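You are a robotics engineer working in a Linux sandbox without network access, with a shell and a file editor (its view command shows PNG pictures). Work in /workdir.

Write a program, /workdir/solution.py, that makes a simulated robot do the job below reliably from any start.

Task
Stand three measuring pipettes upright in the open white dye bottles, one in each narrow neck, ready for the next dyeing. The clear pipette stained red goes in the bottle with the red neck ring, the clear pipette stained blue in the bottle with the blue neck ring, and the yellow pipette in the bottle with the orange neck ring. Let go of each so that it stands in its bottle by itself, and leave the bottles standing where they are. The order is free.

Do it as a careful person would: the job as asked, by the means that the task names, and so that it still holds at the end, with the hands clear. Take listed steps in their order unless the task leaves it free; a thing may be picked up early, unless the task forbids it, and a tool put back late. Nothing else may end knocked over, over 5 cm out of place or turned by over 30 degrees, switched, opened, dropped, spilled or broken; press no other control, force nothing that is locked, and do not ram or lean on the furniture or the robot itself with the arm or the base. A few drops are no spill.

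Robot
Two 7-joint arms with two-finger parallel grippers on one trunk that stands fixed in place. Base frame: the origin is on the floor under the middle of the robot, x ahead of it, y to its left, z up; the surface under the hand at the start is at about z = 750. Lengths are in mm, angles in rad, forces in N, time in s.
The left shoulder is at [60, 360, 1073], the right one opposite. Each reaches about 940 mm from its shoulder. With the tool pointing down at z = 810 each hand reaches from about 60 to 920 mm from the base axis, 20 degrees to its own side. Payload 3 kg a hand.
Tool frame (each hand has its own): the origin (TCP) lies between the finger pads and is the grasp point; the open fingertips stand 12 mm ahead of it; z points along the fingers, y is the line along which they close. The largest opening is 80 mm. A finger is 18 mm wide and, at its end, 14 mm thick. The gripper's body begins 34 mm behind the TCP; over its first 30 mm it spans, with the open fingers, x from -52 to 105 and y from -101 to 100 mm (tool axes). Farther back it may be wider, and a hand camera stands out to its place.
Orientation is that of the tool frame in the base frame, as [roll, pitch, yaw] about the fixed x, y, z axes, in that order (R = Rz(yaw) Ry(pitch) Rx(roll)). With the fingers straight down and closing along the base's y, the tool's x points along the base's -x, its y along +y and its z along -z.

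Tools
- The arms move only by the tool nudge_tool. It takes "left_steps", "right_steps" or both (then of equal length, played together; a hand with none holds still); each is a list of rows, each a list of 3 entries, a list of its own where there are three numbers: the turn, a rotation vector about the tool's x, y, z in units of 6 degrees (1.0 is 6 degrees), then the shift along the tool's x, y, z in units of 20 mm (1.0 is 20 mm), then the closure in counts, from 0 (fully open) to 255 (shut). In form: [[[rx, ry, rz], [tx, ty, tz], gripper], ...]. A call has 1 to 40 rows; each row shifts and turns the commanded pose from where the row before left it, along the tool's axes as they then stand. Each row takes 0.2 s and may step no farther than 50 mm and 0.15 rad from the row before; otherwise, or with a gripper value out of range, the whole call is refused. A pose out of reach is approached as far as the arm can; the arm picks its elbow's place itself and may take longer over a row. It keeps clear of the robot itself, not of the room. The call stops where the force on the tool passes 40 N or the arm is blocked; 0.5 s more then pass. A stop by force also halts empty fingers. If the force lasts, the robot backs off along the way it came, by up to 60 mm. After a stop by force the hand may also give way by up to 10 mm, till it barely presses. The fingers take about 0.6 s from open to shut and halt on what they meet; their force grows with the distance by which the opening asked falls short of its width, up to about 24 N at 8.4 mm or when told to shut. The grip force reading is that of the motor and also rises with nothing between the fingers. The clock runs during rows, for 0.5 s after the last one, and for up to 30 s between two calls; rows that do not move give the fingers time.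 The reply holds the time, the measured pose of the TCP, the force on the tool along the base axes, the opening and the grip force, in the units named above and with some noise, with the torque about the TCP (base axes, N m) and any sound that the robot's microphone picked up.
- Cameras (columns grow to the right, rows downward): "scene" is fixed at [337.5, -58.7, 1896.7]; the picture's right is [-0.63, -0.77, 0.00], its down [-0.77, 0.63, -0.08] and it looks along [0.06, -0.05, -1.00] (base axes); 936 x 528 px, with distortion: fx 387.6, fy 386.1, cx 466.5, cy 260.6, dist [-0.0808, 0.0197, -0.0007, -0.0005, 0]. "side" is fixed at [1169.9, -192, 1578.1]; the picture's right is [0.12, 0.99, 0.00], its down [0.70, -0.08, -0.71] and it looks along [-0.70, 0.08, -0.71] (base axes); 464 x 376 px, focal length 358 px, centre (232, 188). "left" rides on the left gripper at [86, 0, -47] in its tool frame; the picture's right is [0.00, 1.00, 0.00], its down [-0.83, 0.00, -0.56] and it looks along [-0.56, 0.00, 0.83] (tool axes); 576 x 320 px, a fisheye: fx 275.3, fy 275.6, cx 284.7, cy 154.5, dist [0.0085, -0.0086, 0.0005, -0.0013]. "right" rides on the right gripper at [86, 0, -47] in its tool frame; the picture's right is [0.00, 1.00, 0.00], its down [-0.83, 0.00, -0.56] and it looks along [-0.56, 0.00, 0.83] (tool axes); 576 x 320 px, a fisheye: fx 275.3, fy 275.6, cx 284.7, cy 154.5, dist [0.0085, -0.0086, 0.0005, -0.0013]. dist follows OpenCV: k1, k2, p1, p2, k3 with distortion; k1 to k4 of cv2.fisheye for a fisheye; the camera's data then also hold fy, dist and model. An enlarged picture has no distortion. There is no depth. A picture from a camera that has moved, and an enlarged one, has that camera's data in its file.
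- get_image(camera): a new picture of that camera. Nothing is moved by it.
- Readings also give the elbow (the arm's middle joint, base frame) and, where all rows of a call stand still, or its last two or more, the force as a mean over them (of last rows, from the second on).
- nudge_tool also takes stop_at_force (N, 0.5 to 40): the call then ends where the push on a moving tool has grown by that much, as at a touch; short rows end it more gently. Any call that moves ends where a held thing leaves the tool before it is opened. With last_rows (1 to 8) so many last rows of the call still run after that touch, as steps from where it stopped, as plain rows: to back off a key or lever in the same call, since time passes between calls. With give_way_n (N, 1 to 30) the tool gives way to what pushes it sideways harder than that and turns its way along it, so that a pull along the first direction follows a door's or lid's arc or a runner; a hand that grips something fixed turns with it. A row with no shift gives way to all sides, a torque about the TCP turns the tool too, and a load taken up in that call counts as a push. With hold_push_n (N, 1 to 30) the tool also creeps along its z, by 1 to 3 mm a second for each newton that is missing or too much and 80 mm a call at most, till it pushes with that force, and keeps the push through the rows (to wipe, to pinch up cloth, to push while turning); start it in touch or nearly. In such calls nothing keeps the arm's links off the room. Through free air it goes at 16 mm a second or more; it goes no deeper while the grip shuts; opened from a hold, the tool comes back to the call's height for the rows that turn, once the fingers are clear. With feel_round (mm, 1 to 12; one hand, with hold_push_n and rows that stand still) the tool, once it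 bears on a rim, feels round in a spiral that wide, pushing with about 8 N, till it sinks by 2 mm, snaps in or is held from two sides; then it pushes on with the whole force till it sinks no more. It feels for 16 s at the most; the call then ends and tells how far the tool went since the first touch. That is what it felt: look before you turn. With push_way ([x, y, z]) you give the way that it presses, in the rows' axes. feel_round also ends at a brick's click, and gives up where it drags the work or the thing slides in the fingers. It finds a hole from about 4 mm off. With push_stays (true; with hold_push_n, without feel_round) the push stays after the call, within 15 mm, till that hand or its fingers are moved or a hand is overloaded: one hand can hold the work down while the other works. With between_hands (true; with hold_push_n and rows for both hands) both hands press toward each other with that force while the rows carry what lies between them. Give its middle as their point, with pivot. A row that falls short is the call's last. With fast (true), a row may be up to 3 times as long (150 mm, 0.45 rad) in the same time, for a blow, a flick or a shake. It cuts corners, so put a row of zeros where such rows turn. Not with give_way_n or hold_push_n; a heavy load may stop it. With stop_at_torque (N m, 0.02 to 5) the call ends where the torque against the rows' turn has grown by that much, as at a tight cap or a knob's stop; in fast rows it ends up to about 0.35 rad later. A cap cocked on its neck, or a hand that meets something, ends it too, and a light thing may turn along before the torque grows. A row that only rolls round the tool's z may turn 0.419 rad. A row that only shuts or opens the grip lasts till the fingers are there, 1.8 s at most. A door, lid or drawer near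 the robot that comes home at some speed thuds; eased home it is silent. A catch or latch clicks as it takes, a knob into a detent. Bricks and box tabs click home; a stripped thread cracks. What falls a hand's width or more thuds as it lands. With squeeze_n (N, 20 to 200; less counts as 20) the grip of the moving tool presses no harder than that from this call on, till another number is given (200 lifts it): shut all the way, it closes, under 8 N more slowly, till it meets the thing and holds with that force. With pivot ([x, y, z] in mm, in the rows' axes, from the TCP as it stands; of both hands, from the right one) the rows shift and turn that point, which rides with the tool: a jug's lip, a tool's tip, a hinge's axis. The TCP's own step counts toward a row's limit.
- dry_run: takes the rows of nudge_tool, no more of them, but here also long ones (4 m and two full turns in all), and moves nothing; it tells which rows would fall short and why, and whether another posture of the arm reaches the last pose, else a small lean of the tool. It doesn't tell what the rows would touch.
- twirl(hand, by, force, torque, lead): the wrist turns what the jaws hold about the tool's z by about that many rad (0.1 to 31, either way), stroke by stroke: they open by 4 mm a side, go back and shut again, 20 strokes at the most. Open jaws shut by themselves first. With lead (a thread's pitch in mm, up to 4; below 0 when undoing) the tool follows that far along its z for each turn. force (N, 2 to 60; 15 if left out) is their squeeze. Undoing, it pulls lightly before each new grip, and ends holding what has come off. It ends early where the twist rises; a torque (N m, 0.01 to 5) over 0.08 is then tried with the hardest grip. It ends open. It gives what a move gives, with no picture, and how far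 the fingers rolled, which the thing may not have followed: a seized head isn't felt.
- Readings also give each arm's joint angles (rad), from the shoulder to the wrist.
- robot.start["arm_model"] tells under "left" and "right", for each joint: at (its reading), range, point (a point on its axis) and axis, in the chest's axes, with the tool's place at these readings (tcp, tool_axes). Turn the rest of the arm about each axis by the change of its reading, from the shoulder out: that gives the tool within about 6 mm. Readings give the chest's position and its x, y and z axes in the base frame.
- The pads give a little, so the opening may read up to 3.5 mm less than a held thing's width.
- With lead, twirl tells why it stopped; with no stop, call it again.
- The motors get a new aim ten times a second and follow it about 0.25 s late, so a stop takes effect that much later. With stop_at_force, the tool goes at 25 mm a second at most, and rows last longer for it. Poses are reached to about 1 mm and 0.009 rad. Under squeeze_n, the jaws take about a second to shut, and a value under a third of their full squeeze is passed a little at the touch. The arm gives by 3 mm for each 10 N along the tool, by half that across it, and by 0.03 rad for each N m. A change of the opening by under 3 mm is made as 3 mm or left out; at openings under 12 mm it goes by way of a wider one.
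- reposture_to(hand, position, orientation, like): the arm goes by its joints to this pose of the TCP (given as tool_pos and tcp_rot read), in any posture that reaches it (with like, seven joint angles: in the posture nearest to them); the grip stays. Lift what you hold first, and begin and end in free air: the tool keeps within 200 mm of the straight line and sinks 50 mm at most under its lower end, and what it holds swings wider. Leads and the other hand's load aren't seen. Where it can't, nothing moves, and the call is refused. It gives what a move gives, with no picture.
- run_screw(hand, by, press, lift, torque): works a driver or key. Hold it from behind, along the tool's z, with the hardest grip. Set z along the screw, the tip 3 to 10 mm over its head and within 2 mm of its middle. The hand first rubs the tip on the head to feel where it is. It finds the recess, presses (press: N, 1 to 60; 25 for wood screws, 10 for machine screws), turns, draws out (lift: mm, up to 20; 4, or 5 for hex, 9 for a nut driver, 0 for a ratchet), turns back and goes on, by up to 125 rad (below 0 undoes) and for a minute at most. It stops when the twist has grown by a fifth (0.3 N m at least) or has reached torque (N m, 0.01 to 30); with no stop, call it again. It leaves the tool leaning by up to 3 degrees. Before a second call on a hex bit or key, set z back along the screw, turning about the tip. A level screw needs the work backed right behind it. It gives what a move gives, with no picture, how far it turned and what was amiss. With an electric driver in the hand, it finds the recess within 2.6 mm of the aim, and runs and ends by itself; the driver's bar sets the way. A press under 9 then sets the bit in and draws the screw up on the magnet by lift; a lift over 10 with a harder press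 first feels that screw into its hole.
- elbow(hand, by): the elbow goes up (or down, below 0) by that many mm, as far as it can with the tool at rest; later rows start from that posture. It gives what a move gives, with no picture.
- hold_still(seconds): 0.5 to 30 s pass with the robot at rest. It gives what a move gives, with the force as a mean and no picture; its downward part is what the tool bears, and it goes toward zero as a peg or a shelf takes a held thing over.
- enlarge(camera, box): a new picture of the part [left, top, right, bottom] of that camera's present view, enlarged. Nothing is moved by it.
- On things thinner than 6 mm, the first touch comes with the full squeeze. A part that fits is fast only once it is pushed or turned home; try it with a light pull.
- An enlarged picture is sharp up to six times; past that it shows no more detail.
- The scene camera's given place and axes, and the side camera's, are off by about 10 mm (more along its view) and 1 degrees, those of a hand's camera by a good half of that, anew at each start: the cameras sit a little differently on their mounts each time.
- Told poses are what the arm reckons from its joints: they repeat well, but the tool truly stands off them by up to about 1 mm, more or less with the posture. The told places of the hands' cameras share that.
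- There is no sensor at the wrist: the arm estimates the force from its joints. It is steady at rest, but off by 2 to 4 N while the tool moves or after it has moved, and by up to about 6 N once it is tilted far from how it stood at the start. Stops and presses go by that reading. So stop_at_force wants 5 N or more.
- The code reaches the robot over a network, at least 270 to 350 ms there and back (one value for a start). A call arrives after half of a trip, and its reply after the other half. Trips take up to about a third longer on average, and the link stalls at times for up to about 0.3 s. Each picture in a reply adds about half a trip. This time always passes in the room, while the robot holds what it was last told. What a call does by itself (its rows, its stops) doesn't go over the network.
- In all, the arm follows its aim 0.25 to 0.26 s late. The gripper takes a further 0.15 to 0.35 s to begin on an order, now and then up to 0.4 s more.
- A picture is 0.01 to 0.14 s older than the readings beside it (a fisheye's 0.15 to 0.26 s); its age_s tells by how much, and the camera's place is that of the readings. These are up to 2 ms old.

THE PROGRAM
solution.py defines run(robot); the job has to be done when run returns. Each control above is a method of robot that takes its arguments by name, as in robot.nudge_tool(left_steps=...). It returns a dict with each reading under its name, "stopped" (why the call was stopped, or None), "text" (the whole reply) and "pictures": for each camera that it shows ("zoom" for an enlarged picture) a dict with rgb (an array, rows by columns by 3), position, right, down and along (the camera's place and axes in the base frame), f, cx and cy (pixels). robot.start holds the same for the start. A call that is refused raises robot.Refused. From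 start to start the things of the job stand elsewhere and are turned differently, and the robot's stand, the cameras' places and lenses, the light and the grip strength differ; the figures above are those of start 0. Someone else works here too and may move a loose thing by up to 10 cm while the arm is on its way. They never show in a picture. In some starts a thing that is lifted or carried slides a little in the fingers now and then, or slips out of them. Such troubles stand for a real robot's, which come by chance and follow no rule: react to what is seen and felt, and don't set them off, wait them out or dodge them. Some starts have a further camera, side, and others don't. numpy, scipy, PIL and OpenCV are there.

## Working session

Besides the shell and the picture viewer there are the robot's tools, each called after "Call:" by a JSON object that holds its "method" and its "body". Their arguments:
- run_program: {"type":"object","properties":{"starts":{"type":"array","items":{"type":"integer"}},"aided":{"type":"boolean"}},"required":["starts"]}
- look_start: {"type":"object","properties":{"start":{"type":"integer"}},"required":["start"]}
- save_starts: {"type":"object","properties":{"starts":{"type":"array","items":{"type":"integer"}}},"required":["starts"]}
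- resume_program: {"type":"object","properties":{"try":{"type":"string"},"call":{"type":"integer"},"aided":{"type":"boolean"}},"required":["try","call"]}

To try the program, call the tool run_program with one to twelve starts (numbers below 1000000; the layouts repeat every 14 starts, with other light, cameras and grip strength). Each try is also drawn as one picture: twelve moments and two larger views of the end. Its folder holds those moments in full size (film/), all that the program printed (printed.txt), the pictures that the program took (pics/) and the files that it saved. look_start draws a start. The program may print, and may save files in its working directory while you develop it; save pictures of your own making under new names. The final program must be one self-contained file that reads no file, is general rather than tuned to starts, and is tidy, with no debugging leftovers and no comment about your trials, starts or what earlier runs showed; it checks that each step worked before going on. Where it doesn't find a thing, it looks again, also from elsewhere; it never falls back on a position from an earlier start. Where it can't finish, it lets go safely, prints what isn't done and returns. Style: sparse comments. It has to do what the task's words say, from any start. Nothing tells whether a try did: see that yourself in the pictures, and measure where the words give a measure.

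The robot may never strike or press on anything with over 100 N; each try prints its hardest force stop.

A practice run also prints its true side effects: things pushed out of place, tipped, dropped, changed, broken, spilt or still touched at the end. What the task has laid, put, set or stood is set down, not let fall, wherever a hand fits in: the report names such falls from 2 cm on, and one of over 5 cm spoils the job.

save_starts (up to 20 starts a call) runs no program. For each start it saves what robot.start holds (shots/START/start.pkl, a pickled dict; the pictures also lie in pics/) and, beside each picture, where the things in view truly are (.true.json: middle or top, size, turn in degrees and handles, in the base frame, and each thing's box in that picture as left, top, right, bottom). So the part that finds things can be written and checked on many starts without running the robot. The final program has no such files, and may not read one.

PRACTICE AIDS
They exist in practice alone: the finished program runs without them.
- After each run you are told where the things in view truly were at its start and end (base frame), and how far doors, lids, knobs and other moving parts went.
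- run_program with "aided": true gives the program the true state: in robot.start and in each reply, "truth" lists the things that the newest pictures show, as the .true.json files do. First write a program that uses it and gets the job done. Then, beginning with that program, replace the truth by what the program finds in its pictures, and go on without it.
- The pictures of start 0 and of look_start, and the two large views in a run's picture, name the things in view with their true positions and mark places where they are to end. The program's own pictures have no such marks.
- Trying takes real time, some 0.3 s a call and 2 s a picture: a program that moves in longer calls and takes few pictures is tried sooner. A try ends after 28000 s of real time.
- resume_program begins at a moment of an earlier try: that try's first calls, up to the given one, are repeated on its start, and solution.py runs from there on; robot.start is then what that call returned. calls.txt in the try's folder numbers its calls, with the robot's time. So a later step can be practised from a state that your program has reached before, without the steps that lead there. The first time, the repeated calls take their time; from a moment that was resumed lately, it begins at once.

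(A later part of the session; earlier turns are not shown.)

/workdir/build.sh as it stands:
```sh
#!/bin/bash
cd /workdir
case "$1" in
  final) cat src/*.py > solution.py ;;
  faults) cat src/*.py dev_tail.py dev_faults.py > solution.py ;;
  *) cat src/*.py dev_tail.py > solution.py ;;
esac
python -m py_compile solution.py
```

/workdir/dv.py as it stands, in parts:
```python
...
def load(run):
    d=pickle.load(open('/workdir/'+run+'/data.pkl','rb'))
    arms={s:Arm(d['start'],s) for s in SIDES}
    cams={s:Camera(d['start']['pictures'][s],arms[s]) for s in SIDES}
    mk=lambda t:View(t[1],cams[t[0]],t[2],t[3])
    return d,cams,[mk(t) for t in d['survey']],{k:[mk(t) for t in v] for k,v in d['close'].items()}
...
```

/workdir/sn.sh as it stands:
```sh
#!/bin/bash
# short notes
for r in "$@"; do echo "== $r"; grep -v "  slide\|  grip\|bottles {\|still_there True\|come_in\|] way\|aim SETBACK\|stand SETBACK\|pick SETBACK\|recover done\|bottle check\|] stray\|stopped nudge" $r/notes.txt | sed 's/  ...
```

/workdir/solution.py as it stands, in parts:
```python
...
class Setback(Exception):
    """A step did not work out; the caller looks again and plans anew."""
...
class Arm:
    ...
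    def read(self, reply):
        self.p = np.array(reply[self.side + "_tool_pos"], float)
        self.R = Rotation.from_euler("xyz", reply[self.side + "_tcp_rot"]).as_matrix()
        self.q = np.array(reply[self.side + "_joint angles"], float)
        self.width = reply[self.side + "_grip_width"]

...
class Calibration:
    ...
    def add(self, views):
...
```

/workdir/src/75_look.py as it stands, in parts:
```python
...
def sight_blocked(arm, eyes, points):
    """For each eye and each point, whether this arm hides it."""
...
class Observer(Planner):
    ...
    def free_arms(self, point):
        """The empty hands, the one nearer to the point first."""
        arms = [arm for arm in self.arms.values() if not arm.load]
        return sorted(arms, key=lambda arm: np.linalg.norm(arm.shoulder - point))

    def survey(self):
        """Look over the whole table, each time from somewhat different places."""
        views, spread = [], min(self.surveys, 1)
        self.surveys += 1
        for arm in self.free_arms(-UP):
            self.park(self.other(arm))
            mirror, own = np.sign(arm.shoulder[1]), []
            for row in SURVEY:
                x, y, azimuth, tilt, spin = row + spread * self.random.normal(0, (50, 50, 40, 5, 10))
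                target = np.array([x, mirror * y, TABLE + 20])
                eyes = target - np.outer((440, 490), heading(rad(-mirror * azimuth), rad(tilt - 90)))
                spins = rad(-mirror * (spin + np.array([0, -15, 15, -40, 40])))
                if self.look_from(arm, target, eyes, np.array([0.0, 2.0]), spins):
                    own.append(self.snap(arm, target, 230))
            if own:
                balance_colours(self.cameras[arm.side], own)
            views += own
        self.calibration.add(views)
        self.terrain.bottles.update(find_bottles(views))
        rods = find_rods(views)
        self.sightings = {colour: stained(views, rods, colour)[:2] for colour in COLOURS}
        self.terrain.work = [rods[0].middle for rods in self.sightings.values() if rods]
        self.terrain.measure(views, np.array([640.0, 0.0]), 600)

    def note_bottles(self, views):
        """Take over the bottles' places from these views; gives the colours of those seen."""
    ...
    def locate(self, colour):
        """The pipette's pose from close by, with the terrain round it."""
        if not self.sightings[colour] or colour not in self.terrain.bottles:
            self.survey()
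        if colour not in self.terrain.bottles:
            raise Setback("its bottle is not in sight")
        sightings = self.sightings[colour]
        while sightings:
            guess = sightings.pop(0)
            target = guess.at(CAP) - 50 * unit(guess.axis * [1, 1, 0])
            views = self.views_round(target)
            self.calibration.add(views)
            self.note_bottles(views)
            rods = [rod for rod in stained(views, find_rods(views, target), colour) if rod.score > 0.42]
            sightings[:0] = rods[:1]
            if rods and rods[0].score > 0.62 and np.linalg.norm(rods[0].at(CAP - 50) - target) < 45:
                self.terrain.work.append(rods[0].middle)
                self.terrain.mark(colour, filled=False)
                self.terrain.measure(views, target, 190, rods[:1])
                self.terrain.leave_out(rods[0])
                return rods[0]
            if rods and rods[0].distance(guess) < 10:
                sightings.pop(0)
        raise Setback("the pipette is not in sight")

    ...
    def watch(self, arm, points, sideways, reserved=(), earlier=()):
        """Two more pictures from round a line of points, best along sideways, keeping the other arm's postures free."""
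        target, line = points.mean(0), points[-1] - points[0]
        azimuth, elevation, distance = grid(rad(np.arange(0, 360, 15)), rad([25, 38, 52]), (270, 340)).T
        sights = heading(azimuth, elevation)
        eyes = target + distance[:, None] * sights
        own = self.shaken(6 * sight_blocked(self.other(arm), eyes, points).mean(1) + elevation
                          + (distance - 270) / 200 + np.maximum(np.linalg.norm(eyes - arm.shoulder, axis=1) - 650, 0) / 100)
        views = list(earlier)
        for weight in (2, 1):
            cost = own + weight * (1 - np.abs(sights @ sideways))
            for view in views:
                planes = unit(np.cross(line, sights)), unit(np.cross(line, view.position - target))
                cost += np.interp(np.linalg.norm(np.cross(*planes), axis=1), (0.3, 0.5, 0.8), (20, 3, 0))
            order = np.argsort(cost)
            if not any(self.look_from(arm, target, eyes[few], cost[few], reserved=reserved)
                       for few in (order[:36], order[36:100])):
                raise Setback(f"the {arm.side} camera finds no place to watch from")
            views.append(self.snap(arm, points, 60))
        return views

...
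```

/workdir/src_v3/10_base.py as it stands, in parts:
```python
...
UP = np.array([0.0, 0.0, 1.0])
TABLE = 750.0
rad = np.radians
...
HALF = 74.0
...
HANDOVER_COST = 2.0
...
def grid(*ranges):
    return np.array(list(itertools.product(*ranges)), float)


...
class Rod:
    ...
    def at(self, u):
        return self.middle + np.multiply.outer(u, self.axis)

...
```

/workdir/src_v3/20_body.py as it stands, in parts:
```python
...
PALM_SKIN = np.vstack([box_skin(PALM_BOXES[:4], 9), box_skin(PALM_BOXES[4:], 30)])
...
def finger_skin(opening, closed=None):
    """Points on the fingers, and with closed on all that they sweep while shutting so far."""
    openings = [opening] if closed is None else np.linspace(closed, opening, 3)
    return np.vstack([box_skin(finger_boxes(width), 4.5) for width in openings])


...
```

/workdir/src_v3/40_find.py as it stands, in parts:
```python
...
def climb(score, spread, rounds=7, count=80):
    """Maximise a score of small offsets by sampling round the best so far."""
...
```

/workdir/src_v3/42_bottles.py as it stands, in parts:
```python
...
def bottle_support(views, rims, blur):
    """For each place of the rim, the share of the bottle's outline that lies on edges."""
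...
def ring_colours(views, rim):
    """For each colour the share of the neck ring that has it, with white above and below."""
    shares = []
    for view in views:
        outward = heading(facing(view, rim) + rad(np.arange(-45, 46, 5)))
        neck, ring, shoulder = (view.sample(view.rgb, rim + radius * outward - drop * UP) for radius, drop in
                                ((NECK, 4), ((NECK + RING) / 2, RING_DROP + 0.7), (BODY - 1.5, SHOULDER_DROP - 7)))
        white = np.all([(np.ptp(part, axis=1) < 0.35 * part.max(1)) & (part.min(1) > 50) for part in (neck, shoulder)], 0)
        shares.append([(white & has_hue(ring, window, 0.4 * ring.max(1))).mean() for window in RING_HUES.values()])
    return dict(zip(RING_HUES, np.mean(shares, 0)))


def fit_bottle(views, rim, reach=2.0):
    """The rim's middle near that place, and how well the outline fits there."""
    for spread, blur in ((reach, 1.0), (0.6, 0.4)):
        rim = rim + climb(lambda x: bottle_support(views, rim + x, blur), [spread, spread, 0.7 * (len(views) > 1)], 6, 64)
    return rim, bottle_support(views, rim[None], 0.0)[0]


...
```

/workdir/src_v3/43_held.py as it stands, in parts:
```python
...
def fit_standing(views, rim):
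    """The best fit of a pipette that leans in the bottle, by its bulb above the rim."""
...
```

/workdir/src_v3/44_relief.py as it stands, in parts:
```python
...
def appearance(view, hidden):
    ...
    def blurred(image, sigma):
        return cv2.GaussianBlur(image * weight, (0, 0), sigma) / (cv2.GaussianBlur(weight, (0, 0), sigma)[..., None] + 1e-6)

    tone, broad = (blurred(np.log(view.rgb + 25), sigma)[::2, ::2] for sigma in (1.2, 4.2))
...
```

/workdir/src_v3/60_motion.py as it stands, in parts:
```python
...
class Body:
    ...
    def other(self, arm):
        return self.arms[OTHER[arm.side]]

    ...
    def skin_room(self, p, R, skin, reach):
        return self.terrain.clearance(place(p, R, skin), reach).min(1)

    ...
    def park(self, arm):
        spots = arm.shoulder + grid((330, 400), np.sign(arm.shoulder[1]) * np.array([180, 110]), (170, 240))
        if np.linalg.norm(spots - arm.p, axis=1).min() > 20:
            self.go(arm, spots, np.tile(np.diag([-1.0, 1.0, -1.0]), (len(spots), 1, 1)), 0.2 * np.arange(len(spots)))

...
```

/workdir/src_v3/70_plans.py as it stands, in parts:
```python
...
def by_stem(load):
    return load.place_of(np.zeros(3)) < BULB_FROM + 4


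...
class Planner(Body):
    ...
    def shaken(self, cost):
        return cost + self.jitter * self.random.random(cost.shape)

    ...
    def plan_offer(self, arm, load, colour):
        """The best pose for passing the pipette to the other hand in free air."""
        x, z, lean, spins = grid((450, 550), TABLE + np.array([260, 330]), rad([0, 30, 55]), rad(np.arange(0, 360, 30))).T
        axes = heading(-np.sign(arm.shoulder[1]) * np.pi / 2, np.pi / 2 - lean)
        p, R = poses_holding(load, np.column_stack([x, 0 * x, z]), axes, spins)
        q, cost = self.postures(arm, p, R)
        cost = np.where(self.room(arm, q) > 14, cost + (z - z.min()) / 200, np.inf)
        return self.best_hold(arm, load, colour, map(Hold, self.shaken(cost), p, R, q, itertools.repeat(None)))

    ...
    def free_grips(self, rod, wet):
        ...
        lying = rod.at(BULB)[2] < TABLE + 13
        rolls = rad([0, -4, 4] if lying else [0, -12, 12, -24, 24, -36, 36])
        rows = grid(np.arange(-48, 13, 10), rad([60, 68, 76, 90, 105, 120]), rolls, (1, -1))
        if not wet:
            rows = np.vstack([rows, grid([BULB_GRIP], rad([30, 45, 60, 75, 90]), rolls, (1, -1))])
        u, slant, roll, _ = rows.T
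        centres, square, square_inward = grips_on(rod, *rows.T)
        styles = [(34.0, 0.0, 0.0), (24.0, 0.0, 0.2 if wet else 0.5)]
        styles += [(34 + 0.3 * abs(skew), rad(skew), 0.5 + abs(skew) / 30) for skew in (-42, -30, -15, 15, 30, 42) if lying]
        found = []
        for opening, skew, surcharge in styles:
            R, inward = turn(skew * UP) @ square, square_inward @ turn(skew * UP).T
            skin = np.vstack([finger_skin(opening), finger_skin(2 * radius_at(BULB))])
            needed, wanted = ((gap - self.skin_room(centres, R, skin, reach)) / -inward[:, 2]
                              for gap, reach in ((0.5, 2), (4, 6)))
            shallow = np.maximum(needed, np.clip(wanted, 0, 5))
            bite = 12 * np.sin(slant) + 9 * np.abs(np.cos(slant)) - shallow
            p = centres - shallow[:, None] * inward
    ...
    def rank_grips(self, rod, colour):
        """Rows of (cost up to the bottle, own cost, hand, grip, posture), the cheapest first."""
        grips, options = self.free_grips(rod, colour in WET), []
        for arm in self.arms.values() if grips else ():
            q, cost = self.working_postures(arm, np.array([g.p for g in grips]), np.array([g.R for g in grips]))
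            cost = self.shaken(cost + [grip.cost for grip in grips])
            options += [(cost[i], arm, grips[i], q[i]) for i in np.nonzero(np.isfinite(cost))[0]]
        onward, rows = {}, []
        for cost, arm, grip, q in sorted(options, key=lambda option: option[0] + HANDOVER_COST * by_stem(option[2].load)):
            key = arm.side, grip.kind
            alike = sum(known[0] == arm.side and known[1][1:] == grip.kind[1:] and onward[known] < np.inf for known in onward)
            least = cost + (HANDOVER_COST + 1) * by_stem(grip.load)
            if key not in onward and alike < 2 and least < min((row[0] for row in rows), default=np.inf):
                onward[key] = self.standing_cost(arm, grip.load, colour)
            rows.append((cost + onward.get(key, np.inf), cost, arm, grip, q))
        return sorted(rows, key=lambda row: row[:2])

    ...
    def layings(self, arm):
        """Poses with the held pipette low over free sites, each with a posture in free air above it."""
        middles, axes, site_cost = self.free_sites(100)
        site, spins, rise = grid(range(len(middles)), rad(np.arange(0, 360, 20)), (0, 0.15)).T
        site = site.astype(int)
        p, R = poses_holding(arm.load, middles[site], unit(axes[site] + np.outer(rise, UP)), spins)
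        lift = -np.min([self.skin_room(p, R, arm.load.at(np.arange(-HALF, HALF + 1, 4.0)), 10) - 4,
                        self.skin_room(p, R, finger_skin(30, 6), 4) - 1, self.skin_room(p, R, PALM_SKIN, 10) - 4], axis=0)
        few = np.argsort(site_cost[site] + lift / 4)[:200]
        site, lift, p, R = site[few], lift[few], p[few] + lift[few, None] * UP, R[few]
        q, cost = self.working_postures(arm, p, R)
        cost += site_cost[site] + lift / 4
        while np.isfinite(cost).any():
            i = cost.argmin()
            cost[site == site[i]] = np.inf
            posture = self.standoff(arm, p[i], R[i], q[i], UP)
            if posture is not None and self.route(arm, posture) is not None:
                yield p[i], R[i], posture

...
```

Call:
{"method": "run_program", "body": {"starts": [201,204,205]}}

```text
start 201: the program ran to its end; ended at 876 s after 304 calls; force stops 0; side effects: none; picture: runs/024_start201/film.png
truly, at the start (base frame, mm): red-stained pipette middle [707.0, -49.0, 801.0], turned 154.0 degrees; dye bottle middle [390.0, 50.0, 808.0], turned 90.0 degrees; blue-stained pipette middle [822.0, -236.0, 800.0], turned 93.0 degrees; dye bottle middle [340.0, -100.0, 808.0], turned 90.0 degrees; yellow pipette middle [315.0, 48.0, 755.0], turned -92.0 degrees; dye bottle middle [370.0, 170.0, 808.0], turned 90.0 degrees; orange-flecked dough ball middle [575.0, -318.0, 774.0], turned 90.0 degrees; orange-dotted dough ball middle [555.0, -230.0, 774.0], turned 90.0 degrees; plastic bowl middle [510.0, -360.0, 780.0], turned 90.0 degrees; blue-patched dough ball middle [622.0, -301.0, 775.0], turned 90.0 degrees; dented dough ball middle [580.0, -429.0, 776.0], turned 90.0 degrees; split dough ball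 middle [621.0, -169.0, 774.0], turned 90.0 degrees; green pipette middle [587.0, 268.0, 755.0], turned 101.0 degrees; plastic bowl middle [485.0, 250.0, 777.0], turned 90.0 degrees; dye brush middle [732.0, 295.0, 756.0], turned -95.0 degrees; blue-striped dough ball middle [726.0, -341.0, 775.0], turned 90.0 degrees
truly, at the end (base frame, mm): red-stained pipette middle [388.0, 51.0, 828.0], turned -94.0 degrees; dye bottle middle [390.0, 50.0, 808.0], turned 90.0 degrees; blue-stained pipette middle [341.0, -102.0, 831.0], turned 76.0 degrees; dye bottle middle [340.0, -100.0, 808.0], turned 90.0 degrees; yellow pipette middle [371.0, 172.0, 828.0], turned -91.0 degrees; dye bottle middle [370.0, 170.0, 808.0], turned 90.0 degrees; spray bottle trigger middle [372.0, 582.0, 975.0], turned to -0.0 degrees (shut 0.0, open 20.0); lid middle [320.0, 450.0, 861.0], turned 84.0 degrees; spray bottle middle [340.0, 600.0, 885.0], turned 150.0 degrees
truly, parts that move: spray bottle trigger turns from 0 (shut) to 20 (open) degrees: -0 at the start, -0 to -0 on the way, -0 at the end; yellow pipette bulb slides from 0 (shut) to 6 (open) mm: -0 at the start, -0 to 6 on the way, -0 at the end; red-stained pipette bulb slides from 0 (shut) to 6 (open) mm: -0 at the start, -0 to 6 on the way, -0 at the end; blue-stained pipette bulb slides from 0 (shut) to 6 (open) mm: -0 at the start, -0 to 4.5 on the way, -0 at the end; green pipette bulb slides from 0 (shut) to 6 (open) mm: -0 at the start, -0 to -0 on the way, -0 at the end

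start 204: the program ran to its end; ended at 903 s after 314 calls; force stops 0; side effects: none; picture: runs/024_start204/film.png
truly, at the start (base frame, mm): red-stained pipette middle [707.0, 2.0, 801.0], turned 154.0 degrees; dye bottle middle [390.0, 100.0, 808.0], turned 90.0 degrees; blue-stained pipette middle [822.0, -185.0, 800.0], turned 93.0 degrees; dye bottle middle [340.0, -50.0, 808.0], turned 90.0 degrees; yellow pipette middle [562.0, 187.0, 755.0], turned 173.0 degrees; dye bottle middle [370.0, 220.0, 808.0], turned 90.0 degrees; blue-patched dough ball middle [622.0, -251.0, 775.0], turned 90.0 degrees; split dough ball middle [621.0, -119.0, 774.0], turned 90.0 degrees; orange-dotted dough ball middle [555.0, -180.0, 774.0], turned 90.0 degrees; orange-flecked dough ball middle [575.0, -268.0, 774.0], turned 90.0 degrees; blue-striped dough ball middle [726.0, -290.0, 775.0], turned 90.0 degrees; speckled dough ball middle [770.0, -236.0, 775.0], turned 90.0 degrees; all-blue dough ball middle [774.0, -182.0, 775.0], turned 90.0 degrees; orange and pink dough ball middle [721.0, -80.0, 775.0], turned 90.0 degrees; black play tray middle [773.0, -219.0, 773.0], turned 90.0 degrees; blue-capped dough ball middle [778.0, -286.0, 773.0], turned 90.0 degrees
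truly, at the end (base frame, mm): red-stained pipette middle [390.0, 101.0, 828.0], turned -117.0 degrees; dye bottle middle [390.0, 100.0, 808.0], turned 90.0 degrees; blue-stained pipette middle [338.0, -47.0, 830.0], turned -8.0 degrees; dye bottle middle [340.0, -50.0, 808.0], turned 90.0 degrees; yellow pipette middle [374.0, 224.0, 827.0], turned -132.0 degrees; dye bottle middle [370.0, 220.0, 808.0], turned 90.0 degrees; spray bottle trigger middle [371.0, 632.0, 975.0], turned to -0.0 degrees (shut 0.0, open 20.0); lid middle [320.0, 500.0, 861.0], turned 84.0 degrees; spray bottle middle [340.0, 650.0, 885.0], turned 150.0 degrees
truly, parts that move: spray bottle trigger turns from 0 (shut) to 20 (open) degrees: -0 at the start, -0 to -0 on the way, -0 at the end; red-stained pipette bulb slides from 0 (shut) to 6 (open) mm: -0 at the start, -0 to 6 on the way, -0 at the end; blue-stained pipette bulb slides from 0 (shut) to 6 (open) mm: -0 at the start, -0 to 6 on the way, -0 at the end; yellow pipette bulb slides from 0 (shut) to 6 (open) mm: -0 at the start, -0 to 0.8 on the way, -0 at the end; green pipette bulb slides from 0 (shut) to 6 (open) mm: -0 at the start, -0 to -0 on the way, -0 at the end
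yellow pipette: the bottle has moved
red pipette: the pipette is not where it lay
red pipette: the pipette is not in sight

start 205: the program ran to its end; ended at 689 s after 249 calls; force stops 0; side effects: none; picture: runs/024_start205/film.png
truly, at the start (base frame, mm): red-stained pipette middle [707.0, 2.0, 801.0], turned 154.0 degrees; dye bottle middle [390.0, 100.0, 808.0], turned 90.0 degrees; blue-stained pipette middle [822.0, -185.0, 800.0], turned 93.0 degrees; dye bottle middle [340.0, -50.0, 808.0], turned 90.0 degrees; yellow pipette middle [312.0, 117.0, 755.0], turned -79.0 degrees; dye bottle middle [370.0, 220.0, 808.0], turned 90.0 degrees; plastic bowl middle [485.0, 300.0, 777.0], turned 90.0 degrees; blue-patched dough ball middle [622.0, -251.0, 775.0], turned 90.0 degrees; orange-dotted dough ball middle [555.0, -180.0, 774.0], turned 90.0 degrees; orange-flecked dough ball middle [575.0, -268.0, 774.0], turned 90.0 degrees; plastic bowl middle [510.0, -310.0, 780.0], turned 90.0 degrees; split dough ball middle [621.0, -119.0, 774.0], turned 90.0 degrees; green pipette middle [587.0, 318.0, 755.0], turned 101.0 degrees; dented dough ball middle [580.0, -379.0, 776.0], turned 90.0 degrees; blue-striped dough ball middle [726.0, -290.0, 775.0], turned 90.0 degrees; speckled dough ball middle [770.0, -236.0, 775.0], turned 90.0 degrees
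truly, at the end (base frame, mm): red-stained pipette middle [389.0, 101.0, 828.0], turned -154.0 degrees; dye bottle middle [390.0, 100.0, 808.0], turned 90.0 degrees; blue-stained pipette middle [338.0, -48.0, 830.0], turned -11.0 degrees; dye bottle middle [340.0, -50.0, 808.0], turned 90.0 degrees; yellow pipette middle [367.0, 219.0, 827.0], turned 28.0 degrees; dye bottle middle [370.0, 220.0, 808.0], turned 90.0 degrees; spray bottle trigger middle [371.0, 632.0, 975.0], turned to -0.0 degrees (shut 0.0, open 20.0); lid middle [320.0, 500.0, 861.0], turned 84.0 degrees; spray bottle middle [340.0, 650.0, 885.0], turned 150.0 degrees
truly, parts that move: spray bottle trigger turns from 0 (shut) to 20 (open) degrees: -0 at the start, -0 to -0 on the way, -0 at the end; red-stained pipette bulb slides from 0 (shut) to 6 (open) mm: -0 at the start, -0 to 6 on the way, -0 at the end; blue-stained pipette bulb slides from 0 (shut) to 6 (open) mm: -0 at the start, -0 to 6 on the way, -0 at the end; yellow pipette bulb slides from 0 (shut) to 6 (open) mm: -0 at the start, -0 to 6 on the way, -0 at the end; green pipette bulb slides from 0 (shut) to 6 (open) mm: -0 at the start, -0 to -0 on the way, -0 at the end
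yellow pipette: the pipette is not in the fingers
blue pipette: the pipette has shifted in the fingers
```

```bash
cd /workdir; ./sn.sh runs/024_start201 runs/024_start204 runs/024_start205
```

```text
== runs/024_start201
[ 22   38s] find_rods 13s 10 0.62 [706. -49. 801.] [0.87, 0.0, 0.0] | 0.60 [586. 268. 754.] [0.0, 0.0, 0.0] | 0.54 [315.  49. 756.] [0.0, 0.0, 1.0] | 0.53 [ 820. -235.  8
[ 22   38s] survey done
[ 34   86s] find_rods 16s 6 0.67 [316.  49. 755.] [0.0, 0.0, 1.0]
[ 36  117s] plan_grip 1s left u=56 a=75 flip=1 roll=4 open=34 cost 2.45 [312.7  -6.9 766.4] 0.97 m=[315.6  48.6 754.6] a=[-0.04, -0.998, 0.038]
[ 46  142s] pick done yellow
[ 46  142s] FAULT ('bottle', 'yellow', (50, 60, 0))
[ 49  149s] hover left 0s cost 1.63 depth 110.0 z [-0.48, 0.84, -0.26]
[ 56  164s] fit_load 0.3s left 0.68 m=[52.3  3.8 19.9] a=[-0.977, 0.001, -0.215] shift 8.2 w 6.5
[ 77  228s] hover left 0s cost 1.14 depth 110.0 z [-0.94, 0.25, -0.22]
[ 83  239s] fit_load 0.3s left 0.64 m=[52.2  2.4 25.1] a=[-0.956, 0.0, -0.294] shift 11.2 w 6.5
[ 84  241s] hover left 0s cost 0.40 depth 110.0 z [-0.92, 0.25, -0.29]
[ 89  249s] fit_load 0.3s left 0.69 m=[52.2  2.9 25.6] a=[-0.956, 0.001, -0.293] shift 0.8 w 6.5
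[ 97  265s] stand done yellow
[110  293s] find_rods 11s 6 0.65 [705. -50. 801.] [0.99, 0.0, 0.0] | 0.53 [ 820. -235.  799.] [0.0, 0.5, 0.0]
[112  320s] plan_grip 4s right u=-18 a=76 flip=1 roll=0 open=24 cost 0.30 [722.  -57.8 798.4] 0.94 m=[705.4 -49.6 801.1] a=[-0.82, 0.407, 0.403]
[121  346s] pick done red
[121  346s] FAULT ('bottle', 'red', (-20, 90, 0))
[125  376s] put_down done red
[140  409s] find_rods 11s 6 0.68 [585. 269. 755.] [0.0, 0.0, 0.0] | 0.54 [648. 194. 757.] [0.37, 0.0, 0.0]
[142  436s] plan_grip 6s left u=12 a=90 flip=-1 roll=0 open=34 cost 1.77 [638.9 200.  767.3] 0.65 m=[648.1 193.9 757.1] a=[-0.826, 0.555, 0.098]
[151  465s] pick done red
[155  473s] hover left 1s cost 3.42 depth 30.0 z [-1.0, 0.0, -0.0]
[161  484s] fit_load 0.4s left 0.37 m=[-10.3   0.2   5.8] a=[1.0, 0.012, -0.001] shift 3.9 w 6.5
[182  546s] hover left 1s cost 3.24 depth 40.0 z [-0.96, -0.27, -0.0]
[187  555s] fit_load 0.4s left 0.43 m=[-16.1   0.3   5.1] a=[1.0, -0.003, -0.008] shift 6.0 w 6.5
[200  590s] hand_over done red
[203  597s] stand done red
[216  625s] find_rods 13s 6 0.59 [ 820. -235.  800.] [0.0, 0.77, 0.0]
[218  657s] plan_grip 9s right u=-18 a=76 flip=1 roll=0 open=34 cost 0.00 [ 820.7 -252.8  804.3] 0.82 m=[ 819.7 -234.8  799.5] a=[-0.053, 0.999, -0.002]
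[227  687s] pick done blue
[227  687s] FAULT ('bottle', 'blue', (-30, -90, 0))
[230  696s] hover right 0s cost 4.13 depth 29.5 z [-0.84, 0.49, -0.24]
[236  707s] fit_load 0.4s right 0.47 m=[-18.   -0.8   0.7] a=[-0.97, 0.003, -0.243] shift 1.3 w 6.7
[258  770s] hover right 1s cost 3.63 depth 30.5 z [-0.84, 0.49, -0.24]
[261  776s]   REFUSED reposture_to it found no way there; nothing moved {'position': [219.62, -128.8, 1090.46], 'like': [1.44, -0.0, -0.01, 2.04, -0.52, 1.36, 1.15]} from
[263  780s] fit_load 0.4s right 0.50 m=[-16.6  -0.6   8.7] a=[-1.0, 0.002, -0.005] shift 25.6 w 6.5
[264  783s] hover right 0s cost 3.41 depth 15.5 z [-0.86, 0.5, -0.0]
[268  796s] fit_load 0.4s right 0.48 m=[-14.9  -0.    8.7] a=[-1.0, 0.009, 0.005] shift 2.1 w 6.5
[281  827s] hand_over done blue
[284  835s] stand done blue
[290  845s] fit_standing 0.64 m=[371.  171.4 827.5] a=[-0.007, -0.096, 0.995]
[294  854s] fit_standing 0.51 m=[389.5  48.7 827.9] a=[-0.024, -0.046, 0.999]
[302  871s] fit_standing 0.56 m=[ 340.7 -103.1  831.9] a=[0.021, 0.209, 0.978]
[303  875s] end
== runs/024_start204
[ 22   37s] find_rods 12s 10 0.69 [562. 186. 755.] [0.0, 0.0, 1.0] | 0.67 [585. 319. 755.] [0.0, 0.0, 0.0] | 0.58 [707.   2. 800.] [0.96, 0.0, 0.0] | 0.54 [ 821. -184.  8
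[ 22   37s] survey done
[ 34   87s] find_rods 11s 6 0.74 [585. 320. 755.] [0.0, 0.0, 0.0] | 0.73 [562. 186. 755.] [0.0, 0.0, 1.0]
[ 35  112s] plan_grip 32s right u=-38 a=68 flip=1 roll=0 open=34 cost 1.73 [599.7 181.5 765.3] 1.03 m=[561.7 186.3 755.2] a=[-0.991, 0.127, 0.034]
[ 45  166s] pick done yellow
[ 52  182s] fit_load 0.4s right 0.45 m=[-38.6  -1.4  -2.9] a=[-0.927, 0.028, -0.374] shift 3.6 w 6.6
[ 52  182s] offer done yellow
[ 60  205s] hand_over done yellow
[ 62  209s] hover left 0s cost 0.52 depth 110.0 z [-0.62, 0.17, -0.77]
[ 69  222s] fit_load 0.3s left 0.79 m=[-36.9   0.4  45.7] a=[0.626, -0.002, -0.78] shift 3.0 w 13.0
[ 69  222s] FAULT ('bottle_aim', 'yellow', (0, 95, 0))
[ 76  235s] hover left 0s cost 0.44 depth 110.0 z [-0.61, -0.16, -0.78]
[ 82  245s] fit_load 0.4s left 0.72 m=[-36.8  -0.2  45. ] a=[0.628, 0.0, -0.779] shift 1.1 w 13.0
[102  306s] hover left 0s cost 0.63 depth 110.0 z [-0.54, -0.31, -0.78]
[108  315s] fit_load 0.3s left 0.79 m=[-36.9  -0.5  45.4] a=[0.629, 0.001, -0.777] shift 0.6 w 13.0
[115  329s] stand done yellow
[130  358s] find_rods 13s 6 0.66 [707.   2. 802.] [0.99, 0.0, 0.0] | 0.46 [ 821. -183.  800.] [0.0, 0.38, 0.0]
[130  358s] FAULT ('rod', 'red', (20, -40, 0))
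[132  389s] plan_grip 7s right u=2 a=68 flip=1 roll=11 open=34 cost 1.77 [728.5 -37.2 809.2] 0.96 m=[726.7 -38.1 801.6] a=[-0.822, 0.403, 0.402]
[137  407s] still_there False
[152  439s] find_rods 12s 6 0.69 [707.   1. 801.] [1.0, 0.0, 0.0] | 0.57 [ 821. -185.  800.] [0.0, 0.79, 0.0]
[167  488s] find_rods 11s 6 0.70 [707.   2. 801.] [0.99, 0.0, 0.0] | 0.52 [ 821. -183.  800.] [0.0, 0.46, 0.0]
[169  516s] plan_grip 5s right u=-18 a=76 flip=1 roll=0 open=24 cost 0.60 [723.1  -6.2 798.5] 1.00 m=[706.5   1.9 801.2] a=[-0.821, 0.403, 0.404]
[178  545s] pick done red
[181  552s] hover right 1s cost 2.07 depth 40.0 z [-0.69, 0.69, -0.24]
[186  562s] fit_load 0.4s right 0.42 m=[-13.9  -0.8   1.3] a=[-0.969, -0.014, -0.248] shift 5.3 w 6.7
[186  562s] FAULT ('bottle_aim', 'red', (90, 0, 0))
[199  594s] hand_over done red
[202  602s] stand done red
[217  636s] find_rods 14s 6 0.64 [ 821. -185.  800.] [0.0, 0.79, 0.0]
[219  669s] plan_grip 7s right u=-18 a=76 flip=1 roll=0 open=34 cost 0.00 [ 822.2 -202.6  800.3] 0.87 m=[ 821.2 -184.6  799.7] a=[-0.054, 0.999, -0.0]
[228  698s] pick done blue
[231  706s] hover right 1s cost 3.03 depth 33.4 z [-0.69, 0.69, -0.24]
[237  718s] fit_load 0.4s right 0.42 m=[-16.5  -1.1  -3.1] a=[-0.969, 0.003, -0.249] shift 2.0 w 6.7
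[250  750s] hand_over done blue
[253  757s] stand done blue
[259  767s] fit_standing 0.61 m=[373.4 225.7 829. ] a=[-0.11, -0.16, 0.981]
[274  795s] fit_standing 0.55 m=[337.3 -49.2 829.5] a=[0.196, -0.015, 0.98]
[290  827s]   go failed left
[294  836s] find_rods 13s 9 0.71 [586. 319. 756.] [0.0, 0.0, 0.0] | 0.41 [637. 487. 772.] [-0.47, 0.0, 0.0]
[294  836s] survey done
[294  836s] locate SETBACK the pipette is not in sight
[298  871s] fit_standing 0.59 m=[388.2 101.9 828.7] a=[-0.016, -0.091, 0.996]
[302  877s] fit_standing 0.50 m=[378.6 223.5 828.5] a=[-0.19, -0.126, 0.974]
[306  883s] fit_standing 0.52 m=[388.2 102.5 828.5] a=[-0.009, -0.092, 0.996]
[313  898s] fit_standing 0.55 m=[336.9 -48.4 828.9] a=[0.196, -0.018, 0.981]
[314  903s] end
== runs/024_start205
[ 22   39s] find_rods 13s 10 0.65 [586. 318. 755.] [0.0, 0.0, 0.0] | 0.58 [ 820. -184.  800.] [0.0, 0.8, 0.0] | 0.55 [706.   0. 803.] [0.95, 0.0, 0.0] | 0.52 [314. 118. 7
[ 22   39s] survey done
[ 34   90s] find_rods 15s 6 0.67 [314. 117. 755.] [0.0, 0.0, 1.0]
[ 36  120s] plan_grip 0s left u=56 a=75 flip=1 roll=0 open=38 cost 2.91 [324.8  62.6 764.8] 0.97 m=[313.8 117.2 755.3] a=[0.197, -0.98, 0.035]
[ 46  146s] pick done yellow
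[ 49  153s] hover left 0s cost 1.09 depth 110.0 z [-0.84, 0.48, -0.26]
[ 56  166s] fit_load 0.3s left 0.68 m=[52.1  2.3 22. ] a=[-0.968, -0.001, -0.251] shift 2.4 w 6.3
[ 56  166s] FAULT ('drop_aim', 'yellow')
[ 68  190s] fit_standing 0.58 m=[364.8 216.7 828.1] a=[0.18, 0.085, 0.98]
[ 80  216s] find_rods 9s 6 0.65 [706.   0. 801.] [0.97, 0.0, 0.0] | 0.52 [ 820. -185.  800.] [0.0, 0.63, 0.0]
[ 82  240s] plan_grip 4s right u=-18 a=76 flip=1 roll=0 open=24 cost 0.87 [723.1  -8.2 798.8] 0.94 m=[7.062e+02 1.000e-01 8.008e+02] a=[-0.819, 0.406, 0.405]
[ 91  270s] pick done red
[ 94  277s] hover right 0s cost 1.46 depth 40.0 z [-0.84, 0.49, -0.24]
[ 99  286s] fit_load 0.4s right 0.39 m=[-17.2  -0.3   3.3] a=[-0.985, -0.003, -0.174] shift 7.1 w 6.6
[100  289s] hover right 0s cost 1.12 depth 39.2 z [-0.85, 0.49, -0.17]
[100  289s]   REFUSED reposture_to it found no way there; nothing moved {'position': [274.36, -7.64, 1055.07], 'like': [1.25, -0.04, 0.06, 2.2, -0.58, 1.58, 1.47]} from [
[104  302s] fit_load 0.4s right 0.42 m=[-17.5   0.4   4.2] a=[-0.984, -0.005, -0.178] shift 1.4 w 6.6
[104  302s] FAULT ('slide_aim', 'red', 10, 0)
[117  334s] hand_over done red
[120  341s] stand done red
[135  370s] find_rods 13s 6 0.62 [ 820. -184.  800.] [0.0, 0.84, 0.0]
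[137  401s] plan_grip 8s right u=-18 a=76 flip=1 roll=0 open=34 cost 0.00 [ 821.3 -202.3  802.3] 0.87 m=[ 820.3 -184.3  799.7] a=[-0.054, 0.999, 0.004]
[146  432s] pick done blue
[149  440s] hover right 1s cost 2.94 depth 31.9 z [-0.69, 0.69, -0.24]
[155  453s] fit_load 0.4s right 0.38 m=[-16.8   0.1   0.5] a=[-0.993, 0.003, -0.122] shift 11.2 w 6.7
[156  456s] hover right 0s cost 2.45 depth 26.1 z [-0.7, 0.7, -0.12]
[164  469s] fit_load 0.4s right 0.40 m=[-16.1  -0.    0.1] a=[-0.992, -0.001, -0.125] shift 1.0 w 6.7
[164  469s] FAULT ('slide_aim', 'blue', 0, 14)
[174  501s] put_down done blue
[188  530s] find_rods 10s 6 0.65 [503. 107. 755.] [0.0, 0.7, 0.0]
[190  556s] plan_grip 3s right u=-18 a=68 flip=1 roll=0 open=38 cost 2.95 [519.9 114.2 765.5] 0.86 m=[503.1 106.7 755.3] a=[-0.911, -0.41, 0.036]
[200  584s] pick done blue
[204  593s] hover right 1s cost 2.80 depth 40.0 z [-0.46, 0.8, -0.37]
[208  600s] fit_load 0.4s right 0.39 m=[-19.4  -0.3   3.7] a=[-0.929, -0.002, -0.369] shift 1.5 w 6.3
[221  632s] hand_over done blue
[224  640s] stand done blue
[230  650s] fit_standing 0.38 m=[365.3 222.4 827. ] a=[0.168, 0.003, 0.986]
[234  659s] fit_standing 0.54 m=[365.6 217.5 827.5] a=[0.162, 0.077, 0.984]
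[240  670s] fit_standing 0.44 m=[393.6 102.6 828.2] a=[-0.112, -0.07, 0.991]
[247  684s] fit_standing 0.49 m=[342.2 -51.4 828.7] a=[0.118, 0.0, 0.993]
[248  689s] end
```

```bash
cd /workdir; ./build.sh final; python -m pyflakes solution.py 2>&1 | head; awk 'length>120 {print FILENAME": "FNR": "length}' src/*.py; python - <<'E'
import re,ast,collections
s=open('solution.py').read()
t=ast.parse(s)
names=[]
for n in ast.walk(t):
    if isinstance(n,(ast.FunctionDef,ast.ClassDef)): names.append(n.name)
for n in t.body:
    if isinstance(n,ast.Assign):
        for x in ast.walk(n):
            if isinstance(x,ast.Name) and isinstance(x.ctx,ast.Store): names.append(x.id)
for n in ast.walk(t):
    if isinstance(n,ast.Attribute) and isinstance(n.ctx,ast.Store): names.append(n.attr)
for n in sorted(set(names)):
    c=len(re.findall(r'\b'+n+r'\b',s))
    if c<2: print('unused',n)
# unused locals/args
for f in ast.walk(t):
    if isinstance(f,ast.FunctionDef):
        loads={x.id for x in ast.walk(f) if isinstance(x,ast.Name) and isinstance(x.ctx,ast.Load)}
        st={x.id for x in ast.walk(f) if isinstance(x,ast.Name) and isinstance(x.ctx,ast.Store)}|{a.arg for a in f.args.args}
        u=st-loads-{'_','self'}
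        if u: print(f.name,u)
E
grep -n "#" solution.py | grep -v -- "-----"; grep -n "open(\|print(" solution.py
```

```text
python3.13: No module named pyflakes
src/42_bottles.py: 39: 122
src/42_bottles.py: 47: 122
src/44_relief.py: 29: 124
src/70_plans.py: 85: 122
src/70_plans.py: 163: 124
src/70_plans.py: 195: 122
src/70_plans.py: 197: 126
src/70_plans.py: 235: 122
src/75_look.py: 133: 124
src/75_look.py: 180: 126
smooth_choice {'sums'}
17:# Pipette: radius against the place along its axis, from the tip (-74) to the bulb's end (74).
23:# Bottle: radii, and depths under its rim.
28:# By the pipette's colour: the hues of its stain, and of its bottle's ring, which is orange for the yellow one.
33:# A squeeze on the bulb would squirt out the dye, so these are held by the stem till the tip is in the bottle.
36:# Handling: where the bulb is held, finger openings, the lengths of the short straight moves, and forces.
263:# Where in the list of an arm's spheres the forearm, the hand and the load begin.
1410:# For the left hand, mirrored for the right: x and y of the spot looked at, azimuth, tilt and spin of the camera.
359:    def footprint(self, z):
408:    bounds = view.footprint(level)
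765:        bounds = view.footprint(level)
877:    bounds = view.footprint(TABLE)
1772:            print(f"{colour} pipette: {setback}")
1803:            print(f"Not done: the {colour} pipette is not seen standing in its bottle.")
```

```bash
cd /workdir; python - <<'E'
def sub(f,a,b):
    s=open(f).read(); assert s.count(a)==1,(f,a,s.count(a)); open(f,'w').write(s.replace(a,b))
sub('src/42_bottles.py','''        white = np.all([(np.ptp(part, axis=1) < 0.35 * part.max(1)) & (part.min(1) > 50) for part in (neck, shoulder)], 0)
''','''        white = np.all([(np.ptp(rgb, axis=1) < 0.35 * rgb.max(1)) & (rgb.min(1) > 50) for rgb in (neck, shoulder)], 0)
''')
sub('src/42_bottles.py','''        rim = rim + climb(lambda x: bottle_support(views, rim + x, blur), [spread, spread, 0.7 * (len(views) > 1)], 6, 64)
''','''        spreads = [spread, spread, 0.7 * (len(views) > 1)]
        rim = rim + climb(lambda x: bottle_support(views, rim + x, blur), spreads, 6, 64)
''')
sub('src/44_relief.py','''        return cv2.GaussianBlur(image * weight, (0, 0), sigma) / (cv2.GaussianBlur(weight, (0, 0), sigma)[..., None] + 1e-6)
''','''        total = cv2.GaussianBlur(weight, (0, 0), sigma)[..., None] + 1e-6
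        return cv2.GaussianBlur(image * weight, (0, 0), sigma) / total
''')
sub('src/70_plans.py','''        x, z, lean, spins = grid((450, 550), TABLE + np.array([260, 330]), rad([0, 30, 55]), rad(np.arange(0, 360, 30))).T
''','''        x, z, lean, spins = grid((450, 550), (TABLE + 260, TABLE + 330), rad([0, 30, 55]), rad(np.arange(0, 360, 30))).T
''')
sub('src/70_plans.py','''        styles += [(34 + 0.3 * abs(skew), rad(skew), 0.5 + abs(skew) / 30) for skew in (-42, -30, -15, 15, 30, 42) if lying]
''','''        if lying:
            styles += [(34 + 0.3 * abs(skew), rad(skew), 0.5 + abs(skew) / 30) for skew in (-42, -30, -15, 15, 30, 42)]
''')
sub('src/70_plans.py','''        for cost, arm, grip, q in sorted(options, key=lambda option: option[0] + HANDOVER_COST * by_stem(option[2].load)):
            key = arm.side, grip.kind
            alike = sum(known[0] == arm.side and known[1][1:] == grip.kind[1:] and onward[known] < np.inf for known in onward)
''','''        options.sort(key=lambda option: option[0] + HANDOVER_COST * by_stem(option[2].load))
        for cost, arm, grip, q in options:
            key = arm.side, grip.kind
            alike = sum(side == arm.side and kind[1:] == grip.kind[1:] and known < np.inf
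                        for (side, kind), known in onward.items())
''')
sub('src/70_plans.py','''        lift = -np.min([self.skin_room(p, R, arm.load.at(np.arange(-HALF, HALF + 1, 4.0)), 10) - 4,
                        self.skin_room(p, R, finger_skin(30, 6), 4) - 1, self.skin_room(p, R, PALM_SKIN, 10) - 4], axis=0)
''','''        lift = -np.min([self.skin_room(p, R, arm.load.at(np.arange(-HALF, HALF + 1, 4.0)), 10) - 4,
                        self.skin_room(p, R, finger_skin(30, 6), 4) - 1,
                        self.skin_room(p, R, PALM_SKIN, 10) - 4], axis=0)
''')
sub('src/75_look.py','''        own = self.shaken(6 * sight_blocked(self.other(arm), eyes, points).mean(1) + elevation
                          + (distance - 270) / 200 + np.maximum(np.linalg.norm(eyes - arm.shoulder, axis=1) - 650, 0) / 100)
''','''        stretch = np.maximum(np.linalg.norm(eyes - arm.shoulder, axis=1) - 650, 0)
        own = self.shaken(6 * sight_blocked(self.other(arm), eyes, points).mean(1) + elevation
                          + (distance - 270) / 200 + stretch / 100)
''')
sub('src/75_look.py','''        if colour not in self.terrain.bottles:
            return False
        arm, views = self.free_arms(self.terrain.bottles[colour])[0], []
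        self.park(self.other(arm))
        for enough in (0.4, 0.28):
            views = self.watch(arm, self.terrain.bottles[colour] + np.outer((-20, 0, 20, 40), UP), np.zeros(3), earlier=views)
            if colour in self.note_bottles(views) and fit_standing(views, self.terrain.bottles[colour]).score > enough:
''','''        rims = self.terrain.bottles
        if colour not in rims:
            return False
        arm, views = self.free_arms(rims[colour])[0], []
        self.park(self.other(arm))
        for enough in (0.4, 0.28):
            views = self.watch(arm, rims[colour] + np.outer((-20, 0, 20, 40), UP), np.zeros(3), earlier=views)
            if colour in self.note_bottles(views) and fit_standing(views, rims[colour]).score > enough:
''')
E
./build.sh final; awk 'length>120 {print FILENAME": "FNR": "length}' src/*.py; grep -n "terrain.bottles *=\|self.bottles *=\|self.bottles," src/*.py
```

```text
src/50_terrain.py:15:        self.bottles, self.filled, self.work = {}, set(), []
```

```bash
cd /workdir; python - <<'E'
def sub(f,a,b):
    s=open(f).read(); assert s.count(a)==1,(f,a,s.count(a)); open(f,'w').write(s.replace(a,b))
sub('src/75_look.py','''            views += own
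        self.calibration.add(views)
''','''            views += own
        if len(views) < 3:
            raise Setback("the cameras cannot get over the table")
        self.calibration.add(views)
''')
E
./build.sh final; cp solution.py final_v1.py
```

```text
(no output)
```

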